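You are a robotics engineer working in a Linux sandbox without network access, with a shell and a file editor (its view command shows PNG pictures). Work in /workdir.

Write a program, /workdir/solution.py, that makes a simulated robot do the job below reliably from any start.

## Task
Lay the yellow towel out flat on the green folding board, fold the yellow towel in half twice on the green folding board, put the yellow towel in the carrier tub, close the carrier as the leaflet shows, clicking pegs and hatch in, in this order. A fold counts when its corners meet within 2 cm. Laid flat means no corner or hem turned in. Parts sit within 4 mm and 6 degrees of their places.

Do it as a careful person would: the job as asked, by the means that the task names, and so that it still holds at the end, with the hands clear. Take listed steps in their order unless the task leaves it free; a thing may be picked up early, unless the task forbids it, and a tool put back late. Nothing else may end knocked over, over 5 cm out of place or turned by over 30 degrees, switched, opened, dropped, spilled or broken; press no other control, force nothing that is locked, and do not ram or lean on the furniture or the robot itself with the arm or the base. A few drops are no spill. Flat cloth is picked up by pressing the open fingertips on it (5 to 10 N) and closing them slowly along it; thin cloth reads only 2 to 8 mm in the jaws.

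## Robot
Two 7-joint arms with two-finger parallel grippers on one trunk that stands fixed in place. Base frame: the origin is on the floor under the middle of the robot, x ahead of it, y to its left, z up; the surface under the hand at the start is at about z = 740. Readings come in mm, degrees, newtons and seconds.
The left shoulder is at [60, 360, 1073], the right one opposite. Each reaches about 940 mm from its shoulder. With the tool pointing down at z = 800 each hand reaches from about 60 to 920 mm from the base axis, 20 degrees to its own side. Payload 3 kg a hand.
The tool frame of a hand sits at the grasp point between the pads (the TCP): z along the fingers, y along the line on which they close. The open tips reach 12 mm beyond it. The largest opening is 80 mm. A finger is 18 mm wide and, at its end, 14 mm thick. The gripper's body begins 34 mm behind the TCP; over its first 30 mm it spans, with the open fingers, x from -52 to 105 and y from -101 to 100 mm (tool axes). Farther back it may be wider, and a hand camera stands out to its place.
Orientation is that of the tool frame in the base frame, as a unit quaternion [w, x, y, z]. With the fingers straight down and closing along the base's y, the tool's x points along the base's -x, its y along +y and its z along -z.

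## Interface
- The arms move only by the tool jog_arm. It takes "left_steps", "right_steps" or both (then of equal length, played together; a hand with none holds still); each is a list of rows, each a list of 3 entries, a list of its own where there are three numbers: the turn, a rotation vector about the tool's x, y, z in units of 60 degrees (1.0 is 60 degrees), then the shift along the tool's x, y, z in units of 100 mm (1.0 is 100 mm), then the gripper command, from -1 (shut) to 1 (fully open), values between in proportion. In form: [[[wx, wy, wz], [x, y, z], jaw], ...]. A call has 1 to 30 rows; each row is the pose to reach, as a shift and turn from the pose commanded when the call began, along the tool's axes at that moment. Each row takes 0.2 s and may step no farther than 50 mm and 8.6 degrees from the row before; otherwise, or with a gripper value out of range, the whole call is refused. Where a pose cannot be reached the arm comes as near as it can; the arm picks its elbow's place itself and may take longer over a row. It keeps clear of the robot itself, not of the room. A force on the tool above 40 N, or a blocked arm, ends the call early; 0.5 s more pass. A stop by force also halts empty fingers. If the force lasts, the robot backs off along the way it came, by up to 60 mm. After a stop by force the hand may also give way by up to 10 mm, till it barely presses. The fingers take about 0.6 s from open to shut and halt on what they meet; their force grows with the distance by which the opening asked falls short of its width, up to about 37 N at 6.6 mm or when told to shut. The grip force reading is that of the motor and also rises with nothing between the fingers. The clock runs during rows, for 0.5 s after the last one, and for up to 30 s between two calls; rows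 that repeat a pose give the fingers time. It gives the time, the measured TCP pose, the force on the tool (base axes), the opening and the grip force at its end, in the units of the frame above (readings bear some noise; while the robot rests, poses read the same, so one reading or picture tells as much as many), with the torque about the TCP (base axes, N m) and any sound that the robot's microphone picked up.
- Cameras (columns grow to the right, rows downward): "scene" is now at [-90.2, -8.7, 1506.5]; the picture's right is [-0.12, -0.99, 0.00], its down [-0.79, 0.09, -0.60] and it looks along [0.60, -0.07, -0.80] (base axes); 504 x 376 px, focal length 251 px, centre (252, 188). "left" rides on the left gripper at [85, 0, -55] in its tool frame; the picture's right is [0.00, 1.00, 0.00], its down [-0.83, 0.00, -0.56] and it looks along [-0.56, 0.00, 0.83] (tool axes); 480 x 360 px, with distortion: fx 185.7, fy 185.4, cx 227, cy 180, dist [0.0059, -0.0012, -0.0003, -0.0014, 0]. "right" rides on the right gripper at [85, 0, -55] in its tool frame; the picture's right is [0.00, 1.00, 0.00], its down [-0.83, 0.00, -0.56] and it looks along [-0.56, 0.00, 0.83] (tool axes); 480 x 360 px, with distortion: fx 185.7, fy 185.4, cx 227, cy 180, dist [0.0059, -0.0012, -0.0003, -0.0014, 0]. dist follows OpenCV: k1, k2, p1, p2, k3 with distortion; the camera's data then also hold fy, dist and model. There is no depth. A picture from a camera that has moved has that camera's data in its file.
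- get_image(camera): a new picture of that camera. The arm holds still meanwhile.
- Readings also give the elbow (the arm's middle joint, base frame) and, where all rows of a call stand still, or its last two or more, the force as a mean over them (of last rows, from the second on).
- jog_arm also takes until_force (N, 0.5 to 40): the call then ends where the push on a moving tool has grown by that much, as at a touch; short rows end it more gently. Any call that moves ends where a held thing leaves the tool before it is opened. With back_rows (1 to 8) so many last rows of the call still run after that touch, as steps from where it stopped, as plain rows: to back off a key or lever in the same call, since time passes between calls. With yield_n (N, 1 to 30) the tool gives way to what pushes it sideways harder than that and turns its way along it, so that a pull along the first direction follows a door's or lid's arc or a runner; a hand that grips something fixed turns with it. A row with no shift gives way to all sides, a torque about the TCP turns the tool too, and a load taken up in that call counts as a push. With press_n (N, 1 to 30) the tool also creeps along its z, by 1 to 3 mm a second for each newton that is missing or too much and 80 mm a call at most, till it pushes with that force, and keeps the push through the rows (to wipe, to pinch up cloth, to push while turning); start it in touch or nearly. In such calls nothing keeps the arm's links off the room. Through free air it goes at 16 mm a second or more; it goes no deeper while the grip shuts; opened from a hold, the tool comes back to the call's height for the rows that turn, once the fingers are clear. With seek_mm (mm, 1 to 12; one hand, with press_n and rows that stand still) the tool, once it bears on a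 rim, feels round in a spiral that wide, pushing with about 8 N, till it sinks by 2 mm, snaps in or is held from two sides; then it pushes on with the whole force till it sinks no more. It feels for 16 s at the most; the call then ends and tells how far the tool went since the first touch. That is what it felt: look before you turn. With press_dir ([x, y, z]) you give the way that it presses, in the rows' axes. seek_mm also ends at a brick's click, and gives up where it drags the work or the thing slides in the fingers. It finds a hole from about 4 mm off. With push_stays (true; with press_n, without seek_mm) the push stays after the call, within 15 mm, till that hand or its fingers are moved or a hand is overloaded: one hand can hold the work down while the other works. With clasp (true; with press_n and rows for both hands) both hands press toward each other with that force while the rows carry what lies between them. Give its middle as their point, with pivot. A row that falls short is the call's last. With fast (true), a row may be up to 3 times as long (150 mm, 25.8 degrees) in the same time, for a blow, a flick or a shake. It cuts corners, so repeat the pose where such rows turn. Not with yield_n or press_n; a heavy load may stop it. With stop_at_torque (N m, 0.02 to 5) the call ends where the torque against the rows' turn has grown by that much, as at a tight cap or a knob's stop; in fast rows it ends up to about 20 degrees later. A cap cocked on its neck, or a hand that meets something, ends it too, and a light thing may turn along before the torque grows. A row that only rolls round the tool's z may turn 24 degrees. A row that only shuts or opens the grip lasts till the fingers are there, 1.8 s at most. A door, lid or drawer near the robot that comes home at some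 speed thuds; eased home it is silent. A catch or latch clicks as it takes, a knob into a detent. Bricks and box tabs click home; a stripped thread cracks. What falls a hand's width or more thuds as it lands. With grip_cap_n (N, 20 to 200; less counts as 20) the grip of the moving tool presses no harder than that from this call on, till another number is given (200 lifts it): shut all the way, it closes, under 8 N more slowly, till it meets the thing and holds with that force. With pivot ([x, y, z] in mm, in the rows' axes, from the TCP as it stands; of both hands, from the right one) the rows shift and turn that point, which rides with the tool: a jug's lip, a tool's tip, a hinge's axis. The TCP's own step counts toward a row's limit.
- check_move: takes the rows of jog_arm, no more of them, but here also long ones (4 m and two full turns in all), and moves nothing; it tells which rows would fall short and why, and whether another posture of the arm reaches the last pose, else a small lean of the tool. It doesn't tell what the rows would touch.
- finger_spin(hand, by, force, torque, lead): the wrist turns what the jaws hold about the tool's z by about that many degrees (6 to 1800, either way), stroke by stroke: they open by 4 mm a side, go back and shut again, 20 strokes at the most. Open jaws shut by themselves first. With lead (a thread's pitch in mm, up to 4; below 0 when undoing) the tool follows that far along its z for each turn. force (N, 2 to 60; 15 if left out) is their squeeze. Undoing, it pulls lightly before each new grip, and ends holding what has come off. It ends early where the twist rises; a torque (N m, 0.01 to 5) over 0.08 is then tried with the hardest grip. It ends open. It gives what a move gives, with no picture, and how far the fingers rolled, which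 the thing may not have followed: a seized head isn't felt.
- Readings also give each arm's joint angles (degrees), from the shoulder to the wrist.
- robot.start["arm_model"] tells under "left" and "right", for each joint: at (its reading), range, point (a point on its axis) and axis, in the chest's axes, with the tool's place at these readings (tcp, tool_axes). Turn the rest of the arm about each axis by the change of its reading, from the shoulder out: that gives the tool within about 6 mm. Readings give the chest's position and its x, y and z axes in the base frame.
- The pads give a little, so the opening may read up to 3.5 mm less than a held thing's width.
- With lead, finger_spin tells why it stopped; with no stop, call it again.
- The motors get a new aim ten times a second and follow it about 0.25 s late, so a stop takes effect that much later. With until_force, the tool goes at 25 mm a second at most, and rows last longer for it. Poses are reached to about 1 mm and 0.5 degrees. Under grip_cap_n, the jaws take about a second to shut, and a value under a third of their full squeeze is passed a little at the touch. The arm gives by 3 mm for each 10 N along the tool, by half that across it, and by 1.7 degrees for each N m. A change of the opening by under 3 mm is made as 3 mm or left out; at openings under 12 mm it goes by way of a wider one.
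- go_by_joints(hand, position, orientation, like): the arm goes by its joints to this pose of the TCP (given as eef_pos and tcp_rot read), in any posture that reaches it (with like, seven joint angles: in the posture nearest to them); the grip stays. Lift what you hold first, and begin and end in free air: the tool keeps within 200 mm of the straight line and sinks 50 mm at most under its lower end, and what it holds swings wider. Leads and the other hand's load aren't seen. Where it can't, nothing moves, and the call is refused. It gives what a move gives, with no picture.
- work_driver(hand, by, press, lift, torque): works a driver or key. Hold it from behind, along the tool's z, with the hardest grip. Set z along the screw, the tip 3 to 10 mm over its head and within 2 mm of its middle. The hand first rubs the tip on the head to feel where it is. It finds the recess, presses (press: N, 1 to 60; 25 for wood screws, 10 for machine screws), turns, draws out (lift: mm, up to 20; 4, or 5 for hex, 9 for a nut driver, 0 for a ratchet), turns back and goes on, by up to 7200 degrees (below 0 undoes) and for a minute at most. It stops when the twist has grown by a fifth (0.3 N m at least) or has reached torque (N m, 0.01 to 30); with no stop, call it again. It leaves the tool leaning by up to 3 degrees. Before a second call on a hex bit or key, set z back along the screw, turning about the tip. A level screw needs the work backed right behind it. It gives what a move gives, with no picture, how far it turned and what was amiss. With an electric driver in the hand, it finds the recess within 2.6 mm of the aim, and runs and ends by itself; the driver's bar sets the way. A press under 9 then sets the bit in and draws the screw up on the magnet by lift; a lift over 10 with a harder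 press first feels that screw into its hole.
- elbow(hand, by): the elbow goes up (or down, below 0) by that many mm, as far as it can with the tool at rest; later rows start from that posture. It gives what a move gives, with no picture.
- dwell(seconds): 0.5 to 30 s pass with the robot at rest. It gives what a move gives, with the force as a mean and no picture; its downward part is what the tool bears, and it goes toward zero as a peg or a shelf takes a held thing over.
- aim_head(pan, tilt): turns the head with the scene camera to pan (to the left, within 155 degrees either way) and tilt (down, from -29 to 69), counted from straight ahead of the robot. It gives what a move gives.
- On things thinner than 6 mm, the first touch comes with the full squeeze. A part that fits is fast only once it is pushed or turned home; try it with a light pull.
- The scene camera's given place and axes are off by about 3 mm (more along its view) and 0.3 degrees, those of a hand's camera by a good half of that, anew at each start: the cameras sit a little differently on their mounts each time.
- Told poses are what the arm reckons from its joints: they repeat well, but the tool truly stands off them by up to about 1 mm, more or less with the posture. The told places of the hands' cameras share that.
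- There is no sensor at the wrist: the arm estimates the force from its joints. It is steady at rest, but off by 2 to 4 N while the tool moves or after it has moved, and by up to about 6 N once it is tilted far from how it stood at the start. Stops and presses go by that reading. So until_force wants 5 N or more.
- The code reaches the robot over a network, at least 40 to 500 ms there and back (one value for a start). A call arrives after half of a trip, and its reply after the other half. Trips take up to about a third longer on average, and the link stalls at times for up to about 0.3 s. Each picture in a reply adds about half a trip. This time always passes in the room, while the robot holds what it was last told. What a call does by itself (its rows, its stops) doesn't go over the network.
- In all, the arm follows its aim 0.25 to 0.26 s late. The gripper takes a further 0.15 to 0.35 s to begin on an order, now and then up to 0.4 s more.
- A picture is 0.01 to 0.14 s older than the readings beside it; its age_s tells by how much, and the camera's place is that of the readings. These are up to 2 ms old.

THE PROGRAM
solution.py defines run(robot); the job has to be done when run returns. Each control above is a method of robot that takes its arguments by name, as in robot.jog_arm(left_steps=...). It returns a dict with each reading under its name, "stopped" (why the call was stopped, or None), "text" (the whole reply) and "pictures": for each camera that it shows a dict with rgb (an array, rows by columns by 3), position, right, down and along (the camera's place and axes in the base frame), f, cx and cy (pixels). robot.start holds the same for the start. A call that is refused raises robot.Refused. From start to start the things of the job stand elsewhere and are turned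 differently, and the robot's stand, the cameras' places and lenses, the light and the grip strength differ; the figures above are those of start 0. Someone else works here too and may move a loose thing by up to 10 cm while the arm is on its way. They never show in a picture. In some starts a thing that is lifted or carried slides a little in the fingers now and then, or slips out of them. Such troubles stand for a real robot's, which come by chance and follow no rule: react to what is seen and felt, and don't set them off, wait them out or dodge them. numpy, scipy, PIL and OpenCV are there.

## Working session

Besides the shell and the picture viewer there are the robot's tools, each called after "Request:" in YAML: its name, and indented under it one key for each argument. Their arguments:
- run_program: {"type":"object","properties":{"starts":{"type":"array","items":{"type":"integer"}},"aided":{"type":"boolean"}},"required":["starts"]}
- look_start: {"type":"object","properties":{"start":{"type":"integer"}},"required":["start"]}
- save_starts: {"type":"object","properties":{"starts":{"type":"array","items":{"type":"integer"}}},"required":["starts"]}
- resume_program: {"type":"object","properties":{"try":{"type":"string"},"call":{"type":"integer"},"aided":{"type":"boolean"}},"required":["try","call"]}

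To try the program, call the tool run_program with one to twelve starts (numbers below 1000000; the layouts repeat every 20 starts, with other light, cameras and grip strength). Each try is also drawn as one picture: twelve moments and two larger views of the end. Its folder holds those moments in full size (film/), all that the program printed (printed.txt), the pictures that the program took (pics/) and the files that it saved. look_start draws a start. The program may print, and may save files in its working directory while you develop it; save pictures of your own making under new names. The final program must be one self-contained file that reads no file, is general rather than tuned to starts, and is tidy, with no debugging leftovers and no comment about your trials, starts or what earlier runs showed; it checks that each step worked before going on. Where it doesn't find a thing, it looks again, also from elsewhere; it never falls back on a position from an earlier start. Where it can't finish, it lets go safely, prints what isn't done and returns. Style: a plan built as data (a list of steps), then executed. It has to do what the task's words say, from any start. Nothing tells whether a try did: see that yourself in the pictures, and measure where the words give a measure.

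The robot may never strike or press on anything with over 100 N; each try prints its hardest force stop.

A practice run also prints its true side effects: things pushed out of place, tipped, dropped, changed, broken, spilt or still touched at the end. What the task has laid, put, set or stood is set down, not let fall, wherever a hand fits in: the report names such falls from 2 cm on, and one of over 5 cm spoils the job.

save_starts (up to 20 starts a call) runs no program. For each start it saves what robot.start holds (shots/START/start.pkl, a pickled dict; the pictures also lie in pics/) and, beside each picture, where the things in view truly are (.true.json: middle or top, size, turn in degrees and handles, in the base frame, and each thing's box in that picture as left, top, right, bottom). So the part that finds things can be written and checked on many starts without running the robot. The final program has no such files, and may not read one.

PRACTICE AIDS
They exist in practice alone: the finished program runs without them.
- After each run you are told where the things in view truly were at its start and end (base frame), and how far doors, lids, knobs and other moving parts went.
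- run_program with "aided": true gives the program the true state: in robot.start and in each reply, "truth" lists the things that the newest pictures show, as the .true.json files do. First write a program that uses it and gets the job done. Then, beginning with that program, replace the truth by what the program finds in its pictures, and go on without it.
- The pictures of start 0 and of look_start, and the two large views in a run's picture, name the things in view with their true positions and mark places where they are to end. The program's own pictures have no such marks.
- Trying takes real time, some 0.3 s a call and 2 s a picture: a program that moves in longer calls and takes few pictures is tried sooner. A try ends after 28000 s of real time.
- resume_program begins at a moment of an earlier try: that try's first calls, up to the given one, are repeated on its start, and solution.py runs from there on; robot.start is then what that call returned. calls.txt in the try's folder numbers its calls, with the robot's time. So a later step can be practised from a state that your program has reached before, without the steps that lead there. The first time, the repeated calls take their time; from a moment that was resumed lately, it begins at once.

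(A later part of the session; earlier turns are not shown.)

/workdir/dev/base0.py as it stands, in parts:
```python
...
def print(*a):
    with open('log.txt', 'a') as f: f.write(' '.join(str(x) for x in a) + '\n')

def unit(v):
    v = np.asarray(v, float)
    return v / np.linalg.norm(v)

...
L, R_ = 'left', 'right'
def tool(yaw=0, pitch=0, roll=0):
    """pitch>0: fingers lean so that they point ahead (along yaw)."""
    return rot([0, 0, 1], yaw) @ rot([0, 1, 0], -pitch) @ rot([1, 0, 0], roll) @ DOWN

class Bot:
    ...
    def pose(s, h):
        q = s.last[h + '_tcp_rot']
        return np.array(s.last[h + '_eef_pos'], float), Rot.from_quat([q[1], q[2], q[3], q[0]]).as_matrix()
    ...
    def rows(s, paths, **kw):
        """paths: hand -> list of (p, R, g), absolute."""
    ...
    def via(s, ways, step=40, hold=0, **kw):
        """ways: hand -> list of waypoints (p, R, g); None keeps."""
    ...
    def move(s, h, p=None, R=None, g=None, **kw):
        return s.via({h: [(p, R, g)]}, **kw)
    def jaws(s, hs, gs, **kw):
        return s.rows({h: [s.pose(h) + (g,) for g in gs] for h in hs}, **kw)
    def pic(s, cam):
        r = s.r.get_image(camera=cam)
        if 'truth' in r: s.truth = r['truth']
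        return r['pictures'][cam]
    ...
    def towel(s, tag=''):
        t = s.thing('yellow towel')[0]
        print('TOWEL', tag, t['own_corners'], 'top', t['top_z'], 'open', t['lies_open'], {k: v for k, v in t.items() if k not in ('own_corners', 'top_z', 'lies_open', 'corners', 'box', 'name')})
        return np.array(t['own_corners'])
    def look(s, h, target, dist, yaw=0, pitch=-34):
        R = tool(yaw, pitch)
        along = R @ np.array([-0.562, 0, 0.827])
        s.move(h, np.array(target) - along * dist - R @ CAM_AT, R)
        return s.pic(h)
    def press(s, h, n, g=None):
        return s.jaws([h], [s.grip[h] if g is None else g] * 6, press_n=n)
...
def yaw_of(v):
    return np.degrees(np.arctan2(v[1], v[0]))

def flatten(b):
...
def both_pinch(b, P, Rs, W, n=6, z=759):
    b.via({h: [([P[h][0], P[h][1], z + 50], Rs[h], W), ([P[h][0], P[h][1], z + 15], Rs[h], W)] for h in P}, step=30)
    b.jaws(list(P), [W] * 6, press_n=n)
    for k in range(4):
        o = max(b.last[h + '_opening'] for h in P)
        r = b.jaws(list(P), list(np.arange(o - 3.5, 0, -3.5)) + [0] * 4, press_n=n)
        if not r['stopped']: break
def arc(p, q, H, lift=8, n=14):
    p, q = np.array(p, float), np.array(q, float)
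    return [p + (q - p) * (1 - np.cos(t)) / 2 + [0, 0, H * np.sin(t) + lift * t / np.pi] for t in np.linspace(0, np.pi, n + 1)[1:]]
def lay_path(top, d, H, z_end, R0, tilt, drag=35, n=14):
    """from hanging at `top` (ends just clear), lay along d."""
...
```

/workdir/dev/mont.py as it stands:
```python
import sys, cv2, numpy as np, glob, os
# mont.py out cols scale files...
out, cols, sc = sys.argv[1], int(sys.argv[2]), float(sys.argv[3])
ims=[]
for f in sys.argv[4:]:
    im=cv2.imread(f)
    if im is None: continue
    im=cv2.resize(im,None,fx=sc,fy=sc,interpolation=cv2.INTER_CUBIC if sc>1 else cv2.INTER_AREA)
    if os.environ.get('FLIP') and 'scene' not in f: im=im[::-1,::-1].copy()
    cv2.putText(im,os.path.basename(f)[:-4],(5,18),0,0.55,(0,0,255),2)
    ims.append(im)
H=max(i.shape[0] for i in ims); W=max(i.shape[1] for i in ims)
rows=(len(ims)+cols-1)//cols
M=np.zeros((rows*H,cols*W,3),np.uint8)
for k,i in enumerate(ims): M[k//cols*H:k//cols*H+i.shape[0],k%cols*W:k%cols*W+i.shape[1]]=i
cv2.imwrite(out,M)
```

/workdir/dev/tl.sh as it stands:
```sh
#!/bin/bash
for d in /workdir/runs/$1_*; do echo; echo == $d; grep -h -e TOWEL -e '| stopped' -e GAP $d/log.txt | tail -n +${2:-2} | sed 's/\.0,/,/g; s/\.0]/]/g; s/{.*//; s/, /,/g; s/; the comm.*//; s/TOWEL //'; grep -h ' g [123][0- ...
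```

Request:
run_program:
  starts: [1,10,6,4]
  aided: true

```text
start 1: the program ran to its end; ended at 97 s after 43 calls; force stops 0; side effects: none; picture: runs/006_start1/film.png
truly, at the start (base frame, mm): yellow towel middle [541.0, -67.0, 764.0], its own corners [[672.0, -204.0, 759.0], [666.0, 101.0, 759.0], [501.0, -34.0, 764.0], [415.0, -198.0, 759.0]], 77% lying open; green folding board top [533.0, -50.0, 756.0], turned 90.0 degrees; carrier tub top [548.0, 278.0, 744.0], turned -90.0 degrees; carrier cover middle [488.0, -441.0, 795.0], turned -1.0 degrees; drinking bottle middle [801.0, -411.0, 757.0], turned 103.0 degrees; cover peg middle [838.0, 141.0, 750.0], turned 162.0 degrees; cover peg middle [725.0, -134.0, 750.0], turned 121.0 degrees; feeding hatch middle [745.0, -279.0, 776.0], turned 97.0 degrees; carrier tub middle [548.0, 278.0, 771.0], turned -90.0 degrees; peg block middle [735.0, 163.0, 751.0], turned -90.0 degrees; green folding board middle [533.0, -50.0, 748.0], turned -90.0 degrees; bottle block middle [741.0, -246.0, 757.0], turned -83.0 degrees
truly, at the end (base frame, mm): yellow towel middle [556.0, -61.0, 773.0], its own corners [[575.0, -190.0, 766.0], [538.0, -75.0, 759.0], [512.0, -128.0, 759.0], [506.0, -139.0, 770.0]], 28% lying open; green folding board top [533.0, -50.0, 756.0], turned 90.0 degrees; carrier tub top [548.0, 278.0, 744.0], turned -90.0 degrees; carrier cover middle [488.0, -441.0, 795.0], turned -1.0 degrees; drinking bottle middle [801.0, -411.0, 757.0], turned 103.0 degrees; cover peg middle [838.0, 141.0, 750.0], turned 162.0 degrees; cover peg middle [725.0, -134.0, 750.0], turned 121.0 degrees; feeding hatch middle [745.0, -279.0, 776.0], turned 97.0 degrees; green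 folding board middle [533.0, -50.0, 748.0], turned -90.0 degrees; bottle block middle [741.0, -246.0, 757.0], turned -83.0 degrees; peg block middle [735.0, 163.0, 751.0], turned -90.0 degrees; leaflet middle [912.0, -126.0, 873.0], turned -95.0 degrees; carrier tub middle [548.0, 278.0, 771.0], turned -90.0 degrees

start 10: the program ran to its end; ended at 96 s after 42 calls; force stops 0; side effects: none; picture: runs/006_start10/film.png
truly, at the start (base frame, mm): yellow towel middle [485.0, -55.0, 764.0], its own corners [[613.0, -196.0, 759.0], [615.0, 109.0, 759.0], [446.0, -21.0, 764.0], [355.0, -182.0, 759.0]], 76% lying open; green folding board top [481.0, -53.0, 756.0], turned 91.0 degrees; carrier tub top [498.0, 278.0, 744.0], turned -90.0 degrees; carrier cover middle [502.0, -449.0, 795.0], turned -174.0 degrees; drinking bottle middle [690.0, -158.0, 757.0], turned 116.0 degrees; cover peg middle [694.0, -33.0, 750.0], turned -150.0 degrees; cover peg middle [767.0, 145.0, 750.0], turned 22.0 degrees; feeding hatch middle [700.0, -315.0, 776.0], turned 87.0 degrees; peg block middle [685.0, 163.0, 751.0], turned -90.0 degrees; carrier tub middle [498.0, 278.0, 771.0], turned -90.0 degrees; green folding board middle [481.0, -53.0, 748.0], turned -89.0 degrees; bottle block middle [701.0, -282.0, 757.0], turned -93.0 degrees; leaflet middle [866.0, -141.0, 873.0], turned -94.0 degrees
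truly, at the end (base frame, mm): yellow towel middle [501.0, -48.0, 775.0], its own corners [[517.0, -184.0, 766.0], [492.0, -27.0, 759.0], [462.0, -109.0, 759.0], [446.0, -125.0, 760.0]], 29% lying open; green folding board top [481.0, -53.0, 756.0], turned 91.0 degrees; carrier tub top [498.0, 278.0, 744.0], turned -90.0 degrees; carrier cover middle [502.0, -449.0, 795.0], turned -174.0 degrees; drinking bottle middle [690.0, -158.0, 757.0], turned 116.0 degrees; cover peg middle [694.0, -33.0, 750.0], turned -150.0 degrees; cover peg middle [767.0, 145.0, 750.0], turned 22.0 degrees; feeding hatch middle [700.0, -315.0, 776.0], turned 87.0 degrees; green folding board middle [481.0, -53.0, 748.0], turned -89.0 degrees; bottle block middle [701.0, -282.0, 757.0], turned -93.0 degrees; peg block middle [685.0, 163.0, 751.0], turned -90.0 degrees; leaflet middle [866.0, -141.0, 873.0], turned -94.0 degrees; carrier tub middle [498.0, 278.0, 771.0], turned -90.0 degrees

start 6: the program ran to its end; ended at 95 s after 41 calls; force stops 0; side effects: none; picture: runs/006_start6/film.png
truly, at the start (base frame, mm): yellow towel middle [537.0, -95.0, 764.0], its own corners [[665.0, -235.0, 759.0], [666.0, 70.0, 759.0], [498.0, -61.0, 764.0], [408.0, -223.0, 759.0]], 76% lying open; green folding board top [538.0, -102.0, 756.0], turned 90.0 degrees; carrier tub top [548.0, 228.0, 744.0], turned -90.0 degrees; carrier cover middle [553.0, -537.0, 795.0], turned -176.0 degrees; drinking bottle middle [743.0, 16.0, 757.0], turned 135.0 degrees; cover peg middle [774.0, 193.0, 750.0], turned 43.0 degrees; cover peg middle [741.0, -111.0, 750.0], turned -50.0 degrees; feeding hatch middle [751.0, -356.0, 776.0], turned 93.0 degrees; bottle block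 middle [750.0, -323.0, 757.0], turned -87.0 degrees; green folding board middle [538.0, -102.0, 748.0], turned -90.0 degrees; carrier tub middle [548.0, 228.0, 771.0], turned -90.0 degrees; peg block middle [735.0, 113.0, 751.0], turned -90.0 degrees; leaflet middle [921.0, -74.0, 873.0], turned -87.0 degrees
truly, at the end (base frame, mm): yellow towel middle [545.0, -100.0, 771.0], its own corners [[531.0, -231.0, 761.0], [534.0, -76.0, 758.0], [471.0, -140.0, 759.0], [490.0, -173.0, 778.0]], 29% lying open; green folding board top [538.0, -102.0, 756.0], turned 90.0 degrees; carrier tub top [548.0, 228.0, 744.0], turned -90.0 degrees; carrier cover middle [553.0, -537.0, 795.0], turned -176.0 degrees; drinking bottle middle [743.0, 16.0, 757.0], turned 135.0 degrees; cover peg middle [774.0, 193.0, 750.0], turned 43.0 degrees; cover peg middle [741.0, -111.0, 750.0], turned -50.0 degrees; feeding hatch middle [751.0, -356.0, 776.0], turned 93.0 degrees; green folding board middle [538.0, -102.0, 748.0], turned -90.0 degrees; peg block middle [735.0, 113.0, 751.0], turned -90.0 degrees; bottle block middle [750.0, -323.0, 757.0], turned -87.0 degrees; leaflet middle [921.0, -74.0, 873.0], turned -87.0 degrees; carrier tub middle [548.0, 228.0, 771.0], turned -90.0 degrees

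start 4: the program ran to its end; ended at 100 s after 41 calls; force stops 0; side effects: none; picture: runs/006_start4/film.png
truly, at the start (base frame, mm): yellow towel middle [529.0, -53.0, 764.0], its own corners [[666.0, -186.0, 759.0], [649.0, 119.0, 759.0], [489.0, -21.0, 764.0], [408.0, -188.0, 759.0]], 78% lying open; green folding board top [525.0, -53.0, 756.0], turned 92.0 degrees; carrier tub top [548.0, 278.0, 744.0], turned -90.0 degrees; carrier cover middle [505.0, -450.0, 795.0], turned 102.0 degrees; drinking bottle middle [766.0, -143.0, 757.0], turned 57.0 degrees; cover peg middle [756.0, 49.0, 750.0], turned 151.0 degrees; cover peg middle [740.0, -13.0, 750.0], turned -149.0 degrees; feeding hatch middle [751.0, -320.0, 776.0], turned 94.0 degrees; carrier tub middle [548.0, 278.0, 771.0], turned -90.0 degrees; bottle block middle [748.0, -287.0, 757.0], turned -86.0 degrees; green folding board middle [525.0, -53.0, 748.0], turned -88.0 degrees; peg block middle [735.0, 163.0, 751.0], turned -90.0 degrees
truly, at the end (base frame, mm): yellow towel middle [546.0, -25.0, 771.0], its own corners [[511.0, -132.0, 781.0], [504.0, -111.0, 759.0], [487.0, -100.0, 759.0], [484.0, -113.0, 773.0]], 28% lying open; green folding board top [525.0, -53.0, 756.0], turned 92.0 degrees; carrier tub top [548.0, 278.0, 744.0], turned -90.0 degrees; carrier cover middle [505.0, -450.0, 795.0], turned 102.0 degrees; drinking bottle middle [766.0, -143.0, 757.0], turned 57.0 degrees; cover peg middle [756.0, 49.0, 750.0], turned 151.0 degrees; cover peg middle [740.0, -13.0, 750.0], turned -149.0 degrees; feeding hatch middle [751.0, -320.0, 776.0], turned 94.0 degrees; green folding board middle [525.0, -53.0, 748.0], turned -88.0 degrees; peg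 block middle [735.0, 163.0, 751.0], turned -90.0 degrees; bottle block middle [748.0, -287.0, 757.0], turned -86.0 degrees; leaflet middle [913.0, -80.0, 873.0], turned -93.0 degrees; carrier tub middle [548.0, 278.0, 771.0], turned -90.0 degrees
```

```bash
cd /workdir/runs; ../dev/tl.sh 006;  A=(); for s in 1 10 6 4; do F=($(ls 006_start$s/pics/*.png | grep -v /000)); A+=(${F[2]} ${F[4]} ${F[5]} ${F[6]} ${F[8]} ${F[9]}); done; FLIP=1 python3 /workdir/dev/mont.py /workdir/v/a.png 6 0.68 ${A[@]}
```

```text
== /workdir/runs/006_start1
 [[672,-204,759],[666,101,759],[501,-34,764],[415,-198,759]] top 794.0 open 0.77 
flat [[667,-244,759],[659,104,759],[406,113,765],[410,-236,759]] top 765.0 open 0.98 
    | stopped in row 10 (right hand): the held thing left the tool
pinched [[655,-251,759],[646,106,759],[418,115,761],[424,-239,759]] top 771.0 open 0.94 
hung [[473,-248,763],[477,103,763],[463,112,762],[453,-235,764]] top 889.0 open 0.13 
laid [[501,-257,763],[491,101,759],[486,107,767],[497,-248,765]] top 780.0 open 0.52 
fold1 [[501,-257,762],[491,101,759],[486,107,767],[497,-248,765]] top 782.0 open 0.53 
GAP 11.2 10.3
    | stopped in row 11 (left hand): the held thing left the tool
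pinched2 [[505,-258,764],[496,101,760],[487,74,770],[502,-224,765]] top 797.0 open 0.46 
hung2 [[531,-222,765],[538,-75,759],[500,-139,766],[512,-184,771]] top 946.0 open 0.16 
laid2 [[576,-190,763],[538,-75,759],[515,-126,759],[507,-132,779]] top 809.0 open 0.26 
fold2 [[575,-190,766],[538,-75,759],[512,-128,759],[506,-139,770]] top 806.0 open 0.28 
GAP 121.0
  2.4  2.4  4.3  4.3  4.1  4.3  4.3  4.3  7.0  7.0  7.0
== /workdir/runs/006_start10
 [[613,-196,759],[615,109,759],[446,-21,764],[355,-182,759]] top 794.0 open 0.76 
flat [[606,-234,759],[607,112,759],[355,130,765],[350,-219,759]] top 765.0 open 0.99 
    | stopped in row 8 (right hand): the held thing left the tool
pinched [[583,-242,759],[584,112,759],[378,129,762],[367,-225,759]] top 775.0 open 0.89 
hung [[423,-235,774],[414,119,773],[399,132,777],[414,-223,759]] top 890.0 open 0.12 
laid [[447,-240,763],[446,115,759],[442,125,767],[427,-230,760]] top 780.0 open 0.52 
fold1 [[447,-240,763],[446,115,759],[442,125,767],[426,-230,760]] top 778.0 open 0.55 
GAP 13.4 23.5
pinched2 [[451,-241,765],[448,115,760],[439,94,768],[434,-211,762]] top 802.0 open 0.47 
hung2 [[484,-215,766],[492,-27,759],[451,-112,766],[448,-162,762]] top 946.0 open 0.17 
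laid2 [[517,-184,765],[492,-27,759],[462,-108,761],[447,-120,768]] top 806.0 open 0.27 
fold2 [[517,-184,766],[492,-27,759],[462,-109,759],[446,-125,760]] top 804.0 open 0.29 
GAP 159.1
  2.6  2.6  7.0  5.1  7.0  4.5  7.0  4.5  6.7  4.8  4.8
== /workdir/runs/006_start4
 [[666,-186,759],[649,119,759],[489,-21,764],[408,-188,759]] top 794.0 open 0.78 
flat [[662,-225,759],[641,122,759],[389,124,766],[405,-225,759]] top 766.0 open 0.99 
pinched [[654,-223,759],[619,119,759],[407,119,765],[411,-222,759]] top 781.0 open 0.86 
hung [[477,-232,767],[457,115,772],[427,129,775],[456,-221,759]] top 889.0 open 0.12 
laid [[502,-234,762],[486,114,759],[478,124,769],[476,-223,759]] top 785.0 open 0.52 
fold1 [[502,-234,762],[486,114,759],[478,125,769],[476,-223,759]] top 778.0 open 0.55 
GAP 16.9 28.4
pinched2 [[506,-222,766],[490,110,759],[481,95,770],[478,-195,759]] top 794.0 open 0.46 
hung2 [[504,-155,759],[497,-109,759],[486,-118,769],[487,-154,774]] top 945.0 open 0.12 
laid2 [[511,-129,781],[504,-111,759],[487,-100,759],[484,-109,773]] top 802.0 open 0.25 
fold2 [[511,-132,781],[504,-111,759],[487,-100,759],[484,-113,773]] top 799.0 open 0.28 
GAP 45.7
  7.2  4.4  7.0  4.2  7.0  4.2  8.0  7.8  7.9
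== /workdir/runs/006_start6
 [[665,-235,759],[666,70,759],[498,-61,764],[408,-223,759]] top 794.0 open 0.76 
flat [[658,-255,760],[662,70,759],[411,82,769],[406,-270,759]] top 786.0 open 0.98 
pinched [[658,-253,760],[652,67,759],[425,80,766],[414,-269,759]] top 787.0 open 0.92 
hung [[475,-282,759],[480,67,762],[455,77,763],[450,-264,760]] top 889.0 open 0.13 
laid [[482,-284,763],[493,71,759],[488,80,769],[481,-270,765]] top 781.0 open 0.5 
fold1 [[482,-284,763],[493,71,759],[488,80,769],[481,-270,765]] top 774.0 open 0.52 
GAP 14.4 14.2
pinched2 [[485,-285,763],[494,71,759],[485,56,771],[482,-257,765]] top 792.0 open 0.47 
hung2 [[524,-259,764],[534,-76,759],[460,-181,774],[499,-221,768]] top 942.0 open 0.18 
laid2 [[531,-231,761],[534,-76,758],[471,-140,759],[491,-172,778]] top 794.0 open 0.28 
fold2 [[531,-231,761],[534,-76,758],[471,-140,759],[490,-173,778]] top 795.0 open 0.29 
GAP 155.1
  2.6  2.3  4.0  4.6  4.0  4.3  4.0  4.3  6.3  5.9  5.6
```

View /workdir/v/a.png

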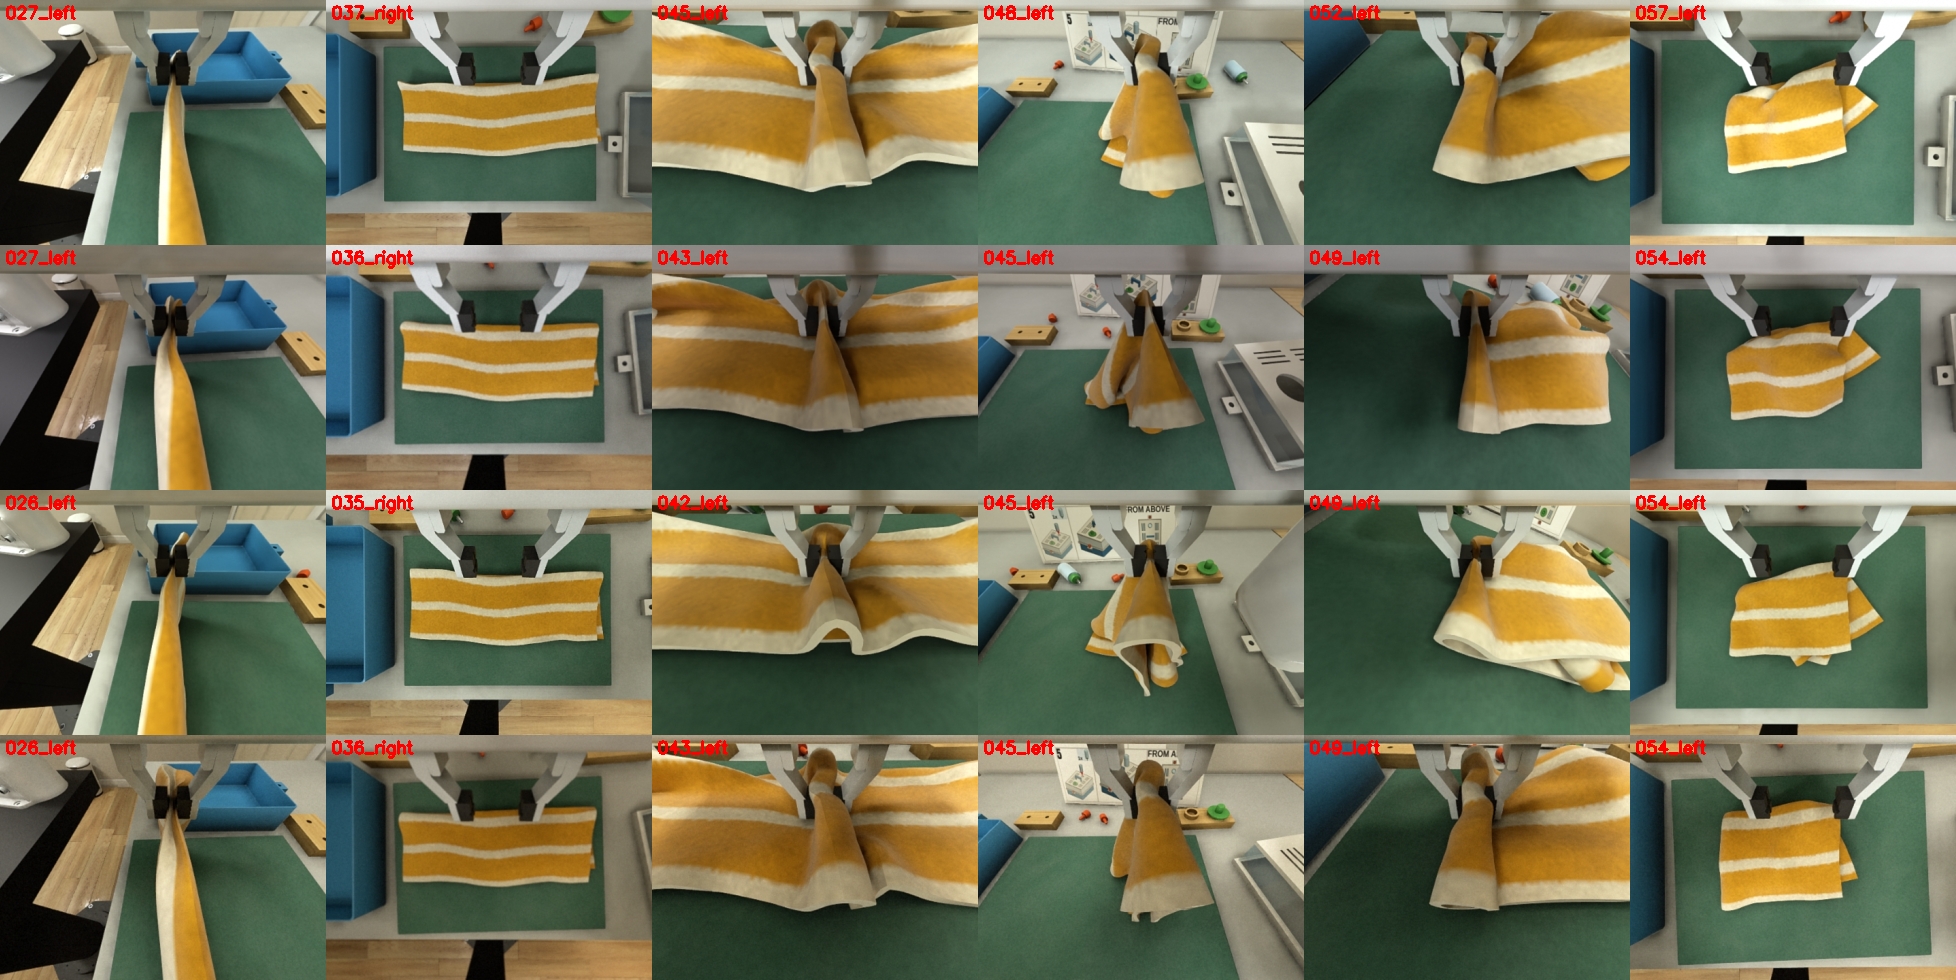

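```bash
cd /workdir/dev
cat >> base0.py <<'EOF'
def fold1(b, squeeze=0):
    fr, fl, nl, nr = flatten(b)
    ex = unit((fr + fl - nr - nl) * [1, 1, 0]); ey = unit((fl + nl - fr - nr) * [1, 1, 0]); ex = np.cross(ey, [0, 0, 1]); y0 = yaw_of(ex)
    P = {L: (nl + fl) / 2 - ey * 28, R_: (nr + fr) / 2 + ey * 28}
    Rs = {L: tool(y0 + 90), R_: tool(y0 - 90)}
    both_pinch(b, P, Rs, 44, 7)
    top = {h: np.array([*(P[h] - ex * 80 + ey * 8)[:2], 756 + 12 + 135]) for h in P}
    b.via({h: [(b.pose(h)[0] + [0, 0, 135],), (top[h],)] for h in P}, step=20)
    b.pic('scene'); b.towel('hung')
    b.rows({h: lay_path(top[h], ex, 110, 756 + 12 + 10, Rs[h], 0) for h in P})
    if squeeze:
        b.via({h: [(b.pose(h)[0] + ey * squeeze * (1 if h == R_ else -1),)] for h in P}, step=8)
    b.jaws([L, R_], [12, 24, 36, 36, 36])
    b.via({h: [(b.pose(h)[0] - b.pose(h)[1][:, 2] * 60,)] for h in P}, step=15)
    b.via({L: [([450, 400, 950], tool(0))], R_: [([450, -200, 950], tool(0))]})
    b.look(R_, (fr + nl) / 2, 240)
    fr, fl, nl, nr = C = b.towel('fold1')
    print('GAP', np.linalg.norm((fl - nl)[:2]).round(1), np.linalg.norm((fr - nr)[:2]).round(1))
    return C
def gap4(b, tag):
    C = b.towel(tag)
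    print('GAP', round(max(np.linalg.norm((x - y)[:2]) for x in C for y in C), 1))
    return C
EOF
cat > e6.py <<'EOF'
def run(robot):
    b = Bot(robot)
    var = {672: 0, 613: 1, 665: 2, 666: 3, 680: 4, 620: 5}[int(b.towel()[0][0])]
    fr, fl, nl, nr = fold1(b, 30 if var == 4 else 0)
    a = (fr + nr) / 2; c = (fl + nl) / 2
    ey = unit((c - a) * [1, 1, 0]); ex = np.cross(ey, [0, 0, 1]); y0 = yaw_of(ex)
    m = (a + c) / 2 + ex * 58
    Rl = tool(y0)
    b.move(R_, [480, -330, 900], tool(0))
    if var == 3:
        Rr = tool(y0, 0, -12)
        both_pinch(b, {L: c + ex * 58 - ey * 14}, {L: Rr}, 50, 10, 767)
        b.pic(L); b.pic(L); b.towel('pinched2')
        p = b.pose(L)[0]; q = a + ex * 58 + ey * 35; q[2] = p[2]
        A = arc(p, q, 130, 22, 24)
        b.move(L, A[1], tool(y0), step=10)
        b.rows({L: [(x, tool(y0), 0) for x in A[2:12]]})
        b.pic(L); b.towel('half2')
        b.rows({L: [(x, tool(y0), 0) for x in A[12:]]})
        b.pic(L); b.towel('over2')
    else:
        if var in (1, 2, 5):
            off, W, up = {1: (42, 60, 70), 2: (0, 80, 130), 5: (42, 60, 110)}[var]
            both_pinch(b, {L: m + ex * off}, {L: Rl}, W, 10, 769)
            p = b.pose(L)[0]
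            b.move(L, p + [0, 0, up], step=15)
            b.pic(L); b.towel('tent')
            b.move(L, p + [0, 0, 25], step=15)
            b.jaws([L], [30, 55, 80, 80])
            b.move(L, [m[0], m[1], p[2] + 20], step=15)
            b.move(L, [m[0], m[1], p[2] + 6], step=15)
            b.press(L, 6)
            for k in range(4):
                r = b.jaws([L], list(np.arange(b.last['left_opening'] - 5, 0, -5)) + [0] * 4, press_n=6)
                if not r['stopped']: break
        else:
            both_pinch(b, {L: m}, {L: Rl}, 80, 25 if var == 0 else 8, 769)
            b.pic(L)
        b.pic(L); b.towel('pinched2')
        top = np.array([*(m - ey * 90)[:2], 756 + 12 + 180])
        b.via({L: [([m[0], m[1], top[2]],), (top,)]}, step=20)
        b.pic(L); b.towel('hung2')
        b.rows({L: lay_path(top, ey, 150, 756 + 12 + 16, Rl, 0, n=18)})
        b.pic(L); b.towel('laid2')
    b.jaws([L], [20, 35, 50, 50, 50])
    b.move(L, b.pose(L)[0] - b.pose(L)[1][:, 2] * 70, step=15)
    b.look(L, m, 200)
    gap4(b, 'fold2')
EOF
cat base0.py e6.py > ../solution.py
```

```text
(no output)
```

Request:
run_program:
  starts: [1,10,6,4,19,11]
  aided: true

```text
start 1: the program ran to its end; ended at 83 s after 39 calls; force stops 0; side effects: none; picture: runs/007_start1/film.png
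truly, at the start (base frame, mm): yellow towel middle [541.0, -67.0, 764.0], its own corners [[672.0, -204.0, 759.0], [666.0, 101.0, 759.0], [501.0, -34.0, 764.0], [415.0, -198.0, 759.0]], 77% lying open; green folding board top [533.0, -50.0, 756.0], turned 90.0 degrees; carrier tub top [548.0, 278.0, 744.0], turned -90.0 degrees; carrier cover middle [488.0, -441.0, 795.0], turned -1.0 degrees; drinking bottle middle [801.0, -411.0, 757.0], turned 103.0 degrees; cover peg middle [838.0, 141.0, 750.0], turned 162.0 degrees; cover peg middle [725.0, -134.0, 750.0], turned 121.0 degrees; feeding hatch middle [745.0, -279.0, 776.0], turned 97.0 degrees; carrier tub middle [548.0, 278.0, 771.0], turned -90.0 degrees; peg block middle [735.0, 163.0, 751.0], turned -90.0 degrees; green folding board middle [533.0, -50.0, 748.0], turned -90.0 degrees; bottle block middle [741.0, -246.0, 757.0], turned -83.0 degrees
truly, at the end (base frame, mm): yellow towel middle [546.0, -47.0, 777.0], its own corners [[558.0, -162.0, 765.0], [548.0, -26.0, 759.0], [518.0, -113.0, 762.0], [480.0, -110.0, 763.0]], 26% lying open; green folding board top [533.0, -50.0, 756.0], turned 90.0 degrees; carrier tub top [548.0, 278.0, 744.0], turned -90.0 degrees; carrier cover middle [488.0, -441.0, 795.0], turned -1.0 degrees; drinking bottle middle [801.0, -411.0, 757.0], turned 103.0 degrees; cover peg middle [838.0, 141.0, 750.0], turned 162.0 degrees; cover peg middle [725.0, -134.0, 750.0], turned 121.0 degrees; feeding hatch middle [745.0, -279.0, 776.0], turned 97.0 degrees; green folding board middle [533.0, -50.0, 748.0], turned -90.0 degrees; bottle block middle [741.0, -246.0, 757.0], turned -83.0 degrees; peg block middle [735.0, 163.0, 751.0], turned -90.0 degrees; leaflet middle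 [912.0, -126.0, 873.0], turned -95.0 degrees; carrier tub middle [548.0, 278.0, 771.0], turned -90.0 degrees

start 10: the program ran to its end; ended at 103 s after 46 calls; force stops 0; side effects: none; picture: runs/007_start10/film.png
truly, at the start (base frame, mm): yellow towel middle [485.0, -55.0, 764.0], its own corners [[613.0, -196.0, 759.0], [615.0, 109.0, 759.0], [446.0, -21.0, 764.0], [355.0, -182.0, 759.0]], 76% lying open; green folding board top [481.0, -53.0, 756.0], turned 91.0 degrees; carrier tub top [498.0, 278.0, 744.0], turned -90.0 degrees; carrier cover middle [502.0, -449.0, 795.0], turned -174.0 degrees; drinking bottle middle [690.0, -158.0, 757.0], turned 116.0 degrees; cover peg middle [694.0, -33.0, 750.0], turned -150.0 degrees; cover peg middle [767.0, 145.0, 750.0], turned 22.0 degrees; feeding hatch middle [700.0, -315.0, 776.0], turned 87.0 degrees; peg block middle [685.0, 163.0, 751.0], turned -90.0 degrees; carrier tub middle [498.0, 278.0, 771.0], turned -90.0 degrees; green folding board middle [481.0, -53.0, 748.0], turned -89.0 degrees; bottle block middle [701.0, -282.0, 757.0], turned -93.0 degrees; leaflet middle [866.0, -141.0, 873.0], turned -94.0 degrees
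truly, at the end (base frame, mm): yellow towel middle [496.0, -3.0, 775.0], its own corners [[458.0, -100.0, 767.0], [469.0, -113.0, 759.0], [447.0, -48.0, 759.0], [447.0, -79.0, 785.0]], 26% lying open; green folding board top [481.0, -53.0, 756.0], turned 91.0 degrees; carrier tub top [498.0, 278.0, 744.0], turned -90.0 degrees; carrier cover middle [502.0, -449.0, 795.0], turned -174.0 degrees; drinking bottle middle [690.0, -158.0, 757.0], turned 116.0 degrees; cover peg middle [694.0, -33.0, 750.0], turned -150.0 degrees; cover peg middle [767.0, 145.0, 750.0], turned 22.0 degrees; feeding hatch middle [700.0, -315.0, 776.0], turned 87.0 degrees; green folding board middle [481.0, -53.0, 748.0], turned -89.0 degrees; bottle block middle [701.0, -282.0, 757.0], turned -93.0 degrees; peg block middle [685.0, 163.0, 751.0], turned -90.0 degrees; leaflet middle [866.0, -141.0, 873.0], turned -94.0 degrees; carrier tub middle [498.0, 278.0, 771.0], turned -90.0 degrees

start 6: the program ran to its end; ended at 132 s after 46 calls; force stops 0; side effects: none; picture: runs/007_start6/film.png
truly, at the start (base frame, mm): yellow towel middle [537.0, -95.0, 764.0], its own corners [[665.0, -235.0, 759.0], [666.0, 70.0, 759.0], [498.0, -61.0, 764.0], [408.0, -223.0, 759.0]], 76% lying open; green folding board top [538.0, -102.0, 756.0], turned 90.0 degrees; carrier tub top [548.0, 228.0, 744.0], turned -90.0 degrees; carrier cover middle [553.0, -537.0, 795.0], turned -176.0 degrees; drinking bottle middle [743.0, 16.0, 757.0], turned 135.0 degrees; cover peg middle [774.0, 193.0, 750.0], turned 43.0 degrees; cover peg middle [741.0, -111.0, 750.0], turned -50.0 degrees; feeding hatch middle [751.0, -356.0, 776.0], turned 93.0 degrees; bottle block middle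 [750.0, -323.0, 757.0], turned -87.0 degrees; green folding board middle [538.0, -102.0, 748.0], turned -90.0 degrees; carrier tub middle [548.0, 228.0, 771.0], turned -90.0 degrees; peg block middle [735.0, 113.0, 751.0], turned -90.0 degrees; leaflet middle [921.0, -74.0, 873.0], turned -87.0 degrees
truly, at the end (base frame, mm): yellow towel middle [551.0, -17.0, 773.0], its own corners [[512.0, -134.0, 761.0], [521.0, -112.0, 759.0], [487.0, -83.0, 759.0], [476.0, -21.0, 767.0]], 28% lying open; green folding board top [538.0, -102.0, 756.0], turned 90.0 degrees; carrier tub top [548.0, 228.0, 744.0], turned -90.0 degrees; carrier cover middle [553.0, -537.0, 795.0], turned -176.0 degrees; drinking bottle middle [743.0, 16.0, 757.0], turned 135.0 degrees; cover peg middle [741.0, -111.0, 750.0], turned -50.0 degrees; feeding hatch middle [751.0, -356.0, 776.0], turned 93.0 degrees; green folding board middle [538.0, -102.0, 748.0], turned -90.0 degrees; peg block middle [735.0, 113.0, 751.0], turned -90.0 degrees; bottle block middle [750.0, -323.0, 757.0], turned -87.0 degrees; leaflet middle [921.0, -74.0, 873.0], turned -87.0 degrees; carrier tub middle [548.0, 228.0, 771.0], turned -90.0 degrees

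start 4: the program ran to its end; ended at 89 s after 42 calls; force stops 0; side effects: none; picture: runs/007_start4/film.png
truly, at the start (base frame, mm): yellow towel middle [529.0, -53.0, 764.0], its own corners [[666.0, -186.0, 759.0], [649.0, 119.0, 759.0], [489.0, -21.0, 764.0], [408.0, -188.0, 759.0]], 78% lying open; green folding board top [525.0, -53.0, 756.0], turned 92.0 degrees; carrier tub top [548.0, 278.0, 744.0], turned -90.0 degrees; carrier cover middle [505.0, -450.0, 795.0], turned 102.0 degrees; drinking bottle middle [766.0, -143.0, 757.0], turned 57.0 degrees; cover peg middle [756.0, 49.0, 750.0], turned 151.0 degrees; cover peg middle [740.0, -13.0, 750.0], turned -149.0 degrees; feeding hatch middle [751.0, -320.0, 776.0], turned 94.0 degrees; carrier tub middle [548.0, 278.0, 771.0], turned -90.0 degrees; bottle block middle [748.0, -287.0, 757.0], turned -86.0 degrees; green folding board middle [525.0, -53.0, 748.0], turned -88.0 degrees; peg block middle [735.0, 163.0, 751.0], turned -90.0 degrees
truly, at the end (base frame, mm): yellow towel middle [527.0, -94.0, 770.0], its own corners [[491.0, -234.0, 764.0], [460.0, -63.0, 781.0], [468.0, -111.0, 794.0], [473.0, -218.0, 762.0]], 35% lying open; green folding board top [525.0, -53.0, 756.0], turned 92.0 degrees; carrier tub top [548.0, 278.0, 744.0], turned -90.0 degrees; carrier cover middle [505.0, -450.0, 795.0], turned 102.0 degrees; drinking bottle middle [766.0, -143.0, 757.0], turned 57.0 degrees; cover peg middle [756.0, 49.0, 750.0], turned 151.0 degrees; cover peg middle [740.0, -13.0, 750.0], turned -149.0 degrees; feeding hatch middle [751.0, -320.0, 776.0], turned 94.0 degrees; green folding board middle [525.0, -53.0, 748.0], turned -88.0 degrees; bottle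 block middle [748.0, -287.0, 757.0], turned -86.0 degrees; peg block middle [735.0, 163.0, 751.0], turned -90.0 degrees; leaflet middle [913.0, -80.0, 873.0], turned -93.0 degrees; carrier tub middle [548.0, 278.0, 771.0], turned -90.0 degrees

start 19: the program ran to its end; ended at 97 s after 42 calls; force stops 0; side effects: none; picture: runs/007_start19/film.png
truly, at the start (base frame, mm): yellow towel middle [544.0, -45.0, 764.0], its own corners [[680.0, -178.0, 759.0], [665.0, 126.0, 759.0], [504.0, -13.0, 764.0], [422.0, -179.0, 759.0]], 77% lying open; green folding board top [529.0, -61.0, 756.0], turned 90.0 degrees; carrier tub top [548.0, 278.0, 744.0], turned -90.0 degrees; carrier cover middle [536.0, -394.0, 795.0], turned -92.0 degrees; drinking bottle middle [792.0, -394.0, 757.0], turned -50.0 degrees; cover peg middle [743.0, 63.0, 750.0], turned 177.0 degrees; cover peg middle [721.0, -102.0, 750.0], turned -34.0 degrees; feeding hatch middle [735.0, -300.0, 776.0], turned 90.0 degrees; peg block middle [735.0, 163.0, 751.0], turned -90.0 degrees; carrier tub middle [548.0, 278.0, 771.0], turned -90.0 degrees; green folding board middle [529.0, -61.0, 748.0], turned -90.0 degrees; bottle block middle [735.0, -267.0, 757.0], turned -90.0 degrees; leaflet middle [906.0, -53.0, 873.0], turned -96.0 degrees
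truly, at the end (base frame, mm): yellow towel middle [565.0, -20.0, 773.0], its own corners [[559.0, -109.0, 761.0], [561.0, -53.0, 758.0], [534.0, -95.0, 765.0], [523.0, -102.0, 779.0]], 27% lying open; green folding board top [529.0, -61.0, 756.0], turned 90.0 degrees; carrier tub top [548.0, 278.0, 744.0], turned -90.0 degrees; carrier cover middle [536.0, -394.0, 795.0], turned -92.0 degrees; drinking bottle middle [792.0, -394.0, 757.0], turned -50.0 degrees; cover peg middle [743.0, 63.0, 750.0], turned 177.0 degrees; cover peg middle [721.0, -102.0, 750.0], turned -34.0 degrees; feeding hatch middle [735.0, -300.0, 776.0], turned 90.0 degrees; green folding board middle [529.0, -61.0, 748.0], turned -90.0 degrees; peg block middle [735.0, 163.0, 751.0], turned -90.0 degrees; bottle block middle [735.0, -267.0, 757.0], turned -90.0 degrees; leaflet middle [906.0, -53.0, 873.0], turned -96.0 degrees; carrier tub middle [548.0, 278.0, 771.0], turned -90.0 degrees

start 11: the program ran to its end; ended at 105 s after 47 calls; force stops 0; side effects: none; picture: runs/007_start11/film.png
truly, at the start (base frame, mm): yellow towel middle [488.0, -14.0, 764.0], its own corners [[620.0, -151.0, 759.0], [613.0, 154.0, 759.0], [448.0, 19.0, 764.0], [362.0, -145.0, 759.0]], 78% lying open; green folding board top [488.0, -2.0, 756.0], turned 90.0 degrees; carrier tub top [498.0, 328.0, 744.0], turned -90.0 degrees; carrier cover middle [498.0, -337.0, 795.0], turned -90.0 degrees; drinking bottle middle [781.0, -300.0, 757.0], turned 166.0 degrees; cover peg middle [702.0, 114.0, 750.0], turned 134.0 degrees; cover peg middle [690.0, 29.0, 750.0], turned -80.0 degrees; feeding hatch middle [685.0, -250.0, 776.0], turned 90.0 degrees; peg block middle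 [685.0, 213.0, 751.0], turned -90.0 degrees; bottle block middle [685.0, -217.0, 757.0], turned -90.0 degrees; leaflet middle [847.0, 24.0, 873.0], turned -90.0 degrees; carrier tub middle [498.0, 328.0, 771.0], turned -90.0 degrees; green folding board middle [488.0, -2.0, 748.0], turned -90.0 degrees
truly, at the end (base frame, mm): yellow towel middle [495.0, 58.0, 776.0], its own corners [[478.0, -43.0, 759.0], [457.0, -23.0, 759.0], [451.0, 23.0, 759.0], [462.0, -27.0, 769.0]], 26% lying open; green folding board top [488.0, -2.0, 756.0], turned 90.0 degrees; carrier tub top [498.0, 328.0, 744.0], turned -90.0 degrees; carrier cover middle [498.0, -337.0, 795.0], turned -90.0 degrees; drinking bottle middle [781.0, -300.0, 757.0], turned 166.0 degrees; cover peg middle [702.0, 114.0, 750.0], turned 134.0 degrees; cover peg middle [690.0, 29.0, 750.0], turned -80.0 degrees; feeding hatch middle [685.0, -250.0, 776.0], turned 90.0 degrees; green folding board middle [488.0, -2.0, 748.0], turned -90.0 degrees; bottle block middle [685.0, -217.0, 757.0], turned -90.0 degrees; peg block middle [685.0, 213.0, 751.0], turned -90.0 degrees; leaflet middle [847.0, 24.0, 873.0], turned -90.0 degrees; carrier tub middle [498.0, 328.0, 771.0], turned -90.0 degrees
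```

```bash
cd /workdir/runs; ../dev/tl.sh 007 3;  A=(); for s in 1 10 6 4 19 11; do F=($(ls 007_start$s/pics/*.png | grep -v /000 | grep -v scene)); A+=(${F[@]:0:6}); done; FLIP=1 python3 /workdir/dev/mont.py /workdir/v/a.png 6 0.66 ${A[@]}
```

```text
== /workdir/runs/007_start1
flat [[667,-242,759],[659,104,759],[406,114,765],[410,-236,759]] top 765.0 open 0.99 
hung [[463,-246,773],[469,107,772],[451,119,773],[451,-228,772]] top 899.0 open 0.11 
fold1 [[494,-249,764],[488,108,759],[474,117,766],[488,-233,765]] top 775.0 open 0.53 
GAP 16.6 17.1
pinched2 [[498,-250,765],[490,108,760],[471,80,768],[497,-212,765]] top 795.0 open 0.47 
hung2 [[558,-162,765],[547,-25,759],[510,-134,768],[485,-191,785]] top 952.0 open 0.14 
laid2 [[558,-162,764],[547,-25,759],[512,-108,775],[473,-103,783]] top 817.0 open 0.24 
fold2 [[558,-162,765],[548,-26,759],[518,-113,762],[480,-110,763]] top 812.0 open 0.26 
GAP 136.4
  2.4  2.4  4.3  4.6  4.3  4.6  4.3  4.6  7.8  5.1  5.1
== /workdir/runs/007_start10
flat [[606,-235,759],[607,113,759],[355,130,765],[350,-220,759]] top 765.0 open 0.99 
hung [[398,-232,771],[413,121,772],[401,133,773],[384,-214,771]] top 898.0 open 0.1 
fold1 [[433,-235,764],[440,122,759],[431,133,767],[428,-220,765]] top 775.0 open 0.53 
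GAP 14.2 15.8
tent [[454,-221,764],[448,113,759],[442,104,768],[450,-201,765]] top 840.0 open 0.42 
pinched2 [[450,-196,767],[449,113,760],[438,71,771],[450,-167,765]] top 806.0 open 0.38 
hung2 [[448,-142,787],[453,-125,762],[440,-114,814],[450,-153,820]] top 975.0 open 0.11 
laid2 [[457,-94,773],[470,-111,759],[447,-48,758],[446,-70,789]] top 819.0 open 0.21 
fold2 [[458,-100,767],[469,-113,759],[447,-48,759],[447,-79,785]] top 804.0 open 0.26 
GAP 68.6
  2.6  2.6  4.5  4.2  4.5  4.2  4.5  4.2  10.9  8.0  8.0  11.2  10.9  10.9
== /workdir/runs/007_start11
flat [[612,-168,761],[605,157,759],[352,166,765],[360,-183,759]] top 782.0 open 0.97 
    | stopped in row 10 (left hand): the held thing left the tool
hung [[394,-187,769],[416,160,773],[396,170,772],[400,-173,771]] top 899.0 open 0.11 
fold1 [[439,-194,765],[436,162,759],[428,171,768],[437,-180,765]] top 777.0 open 0.54 
GAP 12.0 14.1
tent [[478,-152,764],[453,120,759],[449,110,767],[473,-133,765]] top 886.0 open 0.32 
pinched2 [[477,-145,766],[454,116,759],[447,97,770],[468,-116,765]] top 807.0 open 0.3 
hung2 [[483,-116,785],[452,-96,799],[450,-63,821],[451,-132,826]] top 969.0 open 0.1 
laid2 [[482,-36,759],[457,-22,759],[451,23,759],[463,-18,777]] top 816.0 open 0.18 
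fold2 [[478,-43,759],[457,-23,759],[451,23,759],[462,-27,769]] top 805.0 open 0.26 
GAP 71.3
  2.7  2.7  4.3  4.2  4.2  4.2  4.3  4.2  7.6  5.0  5.0  20.2  17.1  18.1
== /workdir/runs/007_start19
flat [[673,-196,761],[658,129,759],[405,132,764],[421,-218,759]] top 782.0 open 0.98 
hung [[464,-221,769],[464,128,772],[448,137,772],[462,-203,770]] top 899.0 open 0.12 
fold1 [[520,-226,764],[500,127,759],[490,139,767],[516,-211,765]] top 781.0 open 0.5 
GAP 15.6 15.5
    | stopped in row 7 (left hand): the held thing left the tool
    | stopped in row 3 (left hand): the held thing left the tool
pinched2 [[521,-227,764],[500,127,759],[491,112,769],[515,-195,765]] top 790.0 open 0.45 
hung2 [[554,-104,759],[559,-55,759],[527,-95,778],[530,-160,779]] top 957.0 open 0.12 
laid2 [[559,-109,760],[561,-51,759],[533,-92,769],[522,-96,783]] top 814.0 open 0.23 
fold2 [[559,-109,761],[561,-53,758],[534,-95,765],[523,-102,779]] top 810.0 open 0.27 
GAP 62.0
  3.1  6.8  6.6  6.6
== /workdir/runs/007_start4
flat [[661,-224,759],[641,122,759],[388,124,766],[404,-225,759]] top 766.0 open 0.99 
    | stopped in row 2 (right hand): the held thing left the tool
    | stopped in row 8 (left hand): the held thing left the tool
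hung [[466,-233,772],[451,119,772],[430,130,773],[453,-216,770]] top 899.0 open 0.12 
fold1 [[491,-234,764],[471,121,759],[457,129,766],[473,-218,762]] top 774.0 open 0.55 
GAP 16.1 24.1
pinched2 [[491,-234,764],[480,120,764],[465,132,768],[473,-218,762]] top 778.0 open 0.53 
half2 [[491,-234,764],[453,-33,798],[479,-6,907],[473,-218,762]] top 919.0 open 0.36 
over2 [[491,-234,764],[458,-73,795],[482,-55,904],[473,-218,762]] top 915.0 open 0.33 
fold2 [[491,-234,764],[460,-63,781],[468,-111,794],[473,-218,762]] top 813.0 open 0.35 
GAP 173.8
  2.9  2.8  4.1  4.2  4.0  4.2  4.1  4.2  3.9  3.9  3.9  3.9
== /workdir/runs/007_start6
flat [[659,-272,759],[659,73,759],[406,88,765],[403,-261,759]] top 765.0 open 0.99 
hung [[454,-271,773],[461,82,772],[441,92,773],[450,-254,772]] top 899.0 open 0.12 
fold1 [[487,-273,762],[491,84,759],[482,94,768],[473,-256,759]] top 773.0 open 0.54 
GAP 13.5 22.0
tent [[527,-242,763],[509,54,759],[484,-21,760],[476,-148,759]] top 912.0 open 0.28 
pinched2 [[523,-237,763],[510,51,759],[487,-20,767],[482,-136,760]] top 813.0 open 0.32 
hung2 [[509,-194,779],[516,-176,788],[482,-149,800],[473,-205,899]] top 978.0 open 0.11 
laid2 [[514,-136,760],[522,-114,759],[487,-83,759],[481,-37,767]] top 820.0 open 0.22 
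fold2 [[512,-134,761],[521,-112,759],[487,-83,759],[476,-21,767]] top 806.0 open 0.28 
GAP 118.6
  2.6  2.6  4.3  4.6  4.3  4.3  4.3  4.6  7.6  7.3  7.3  15.2  14.9  14.9
```

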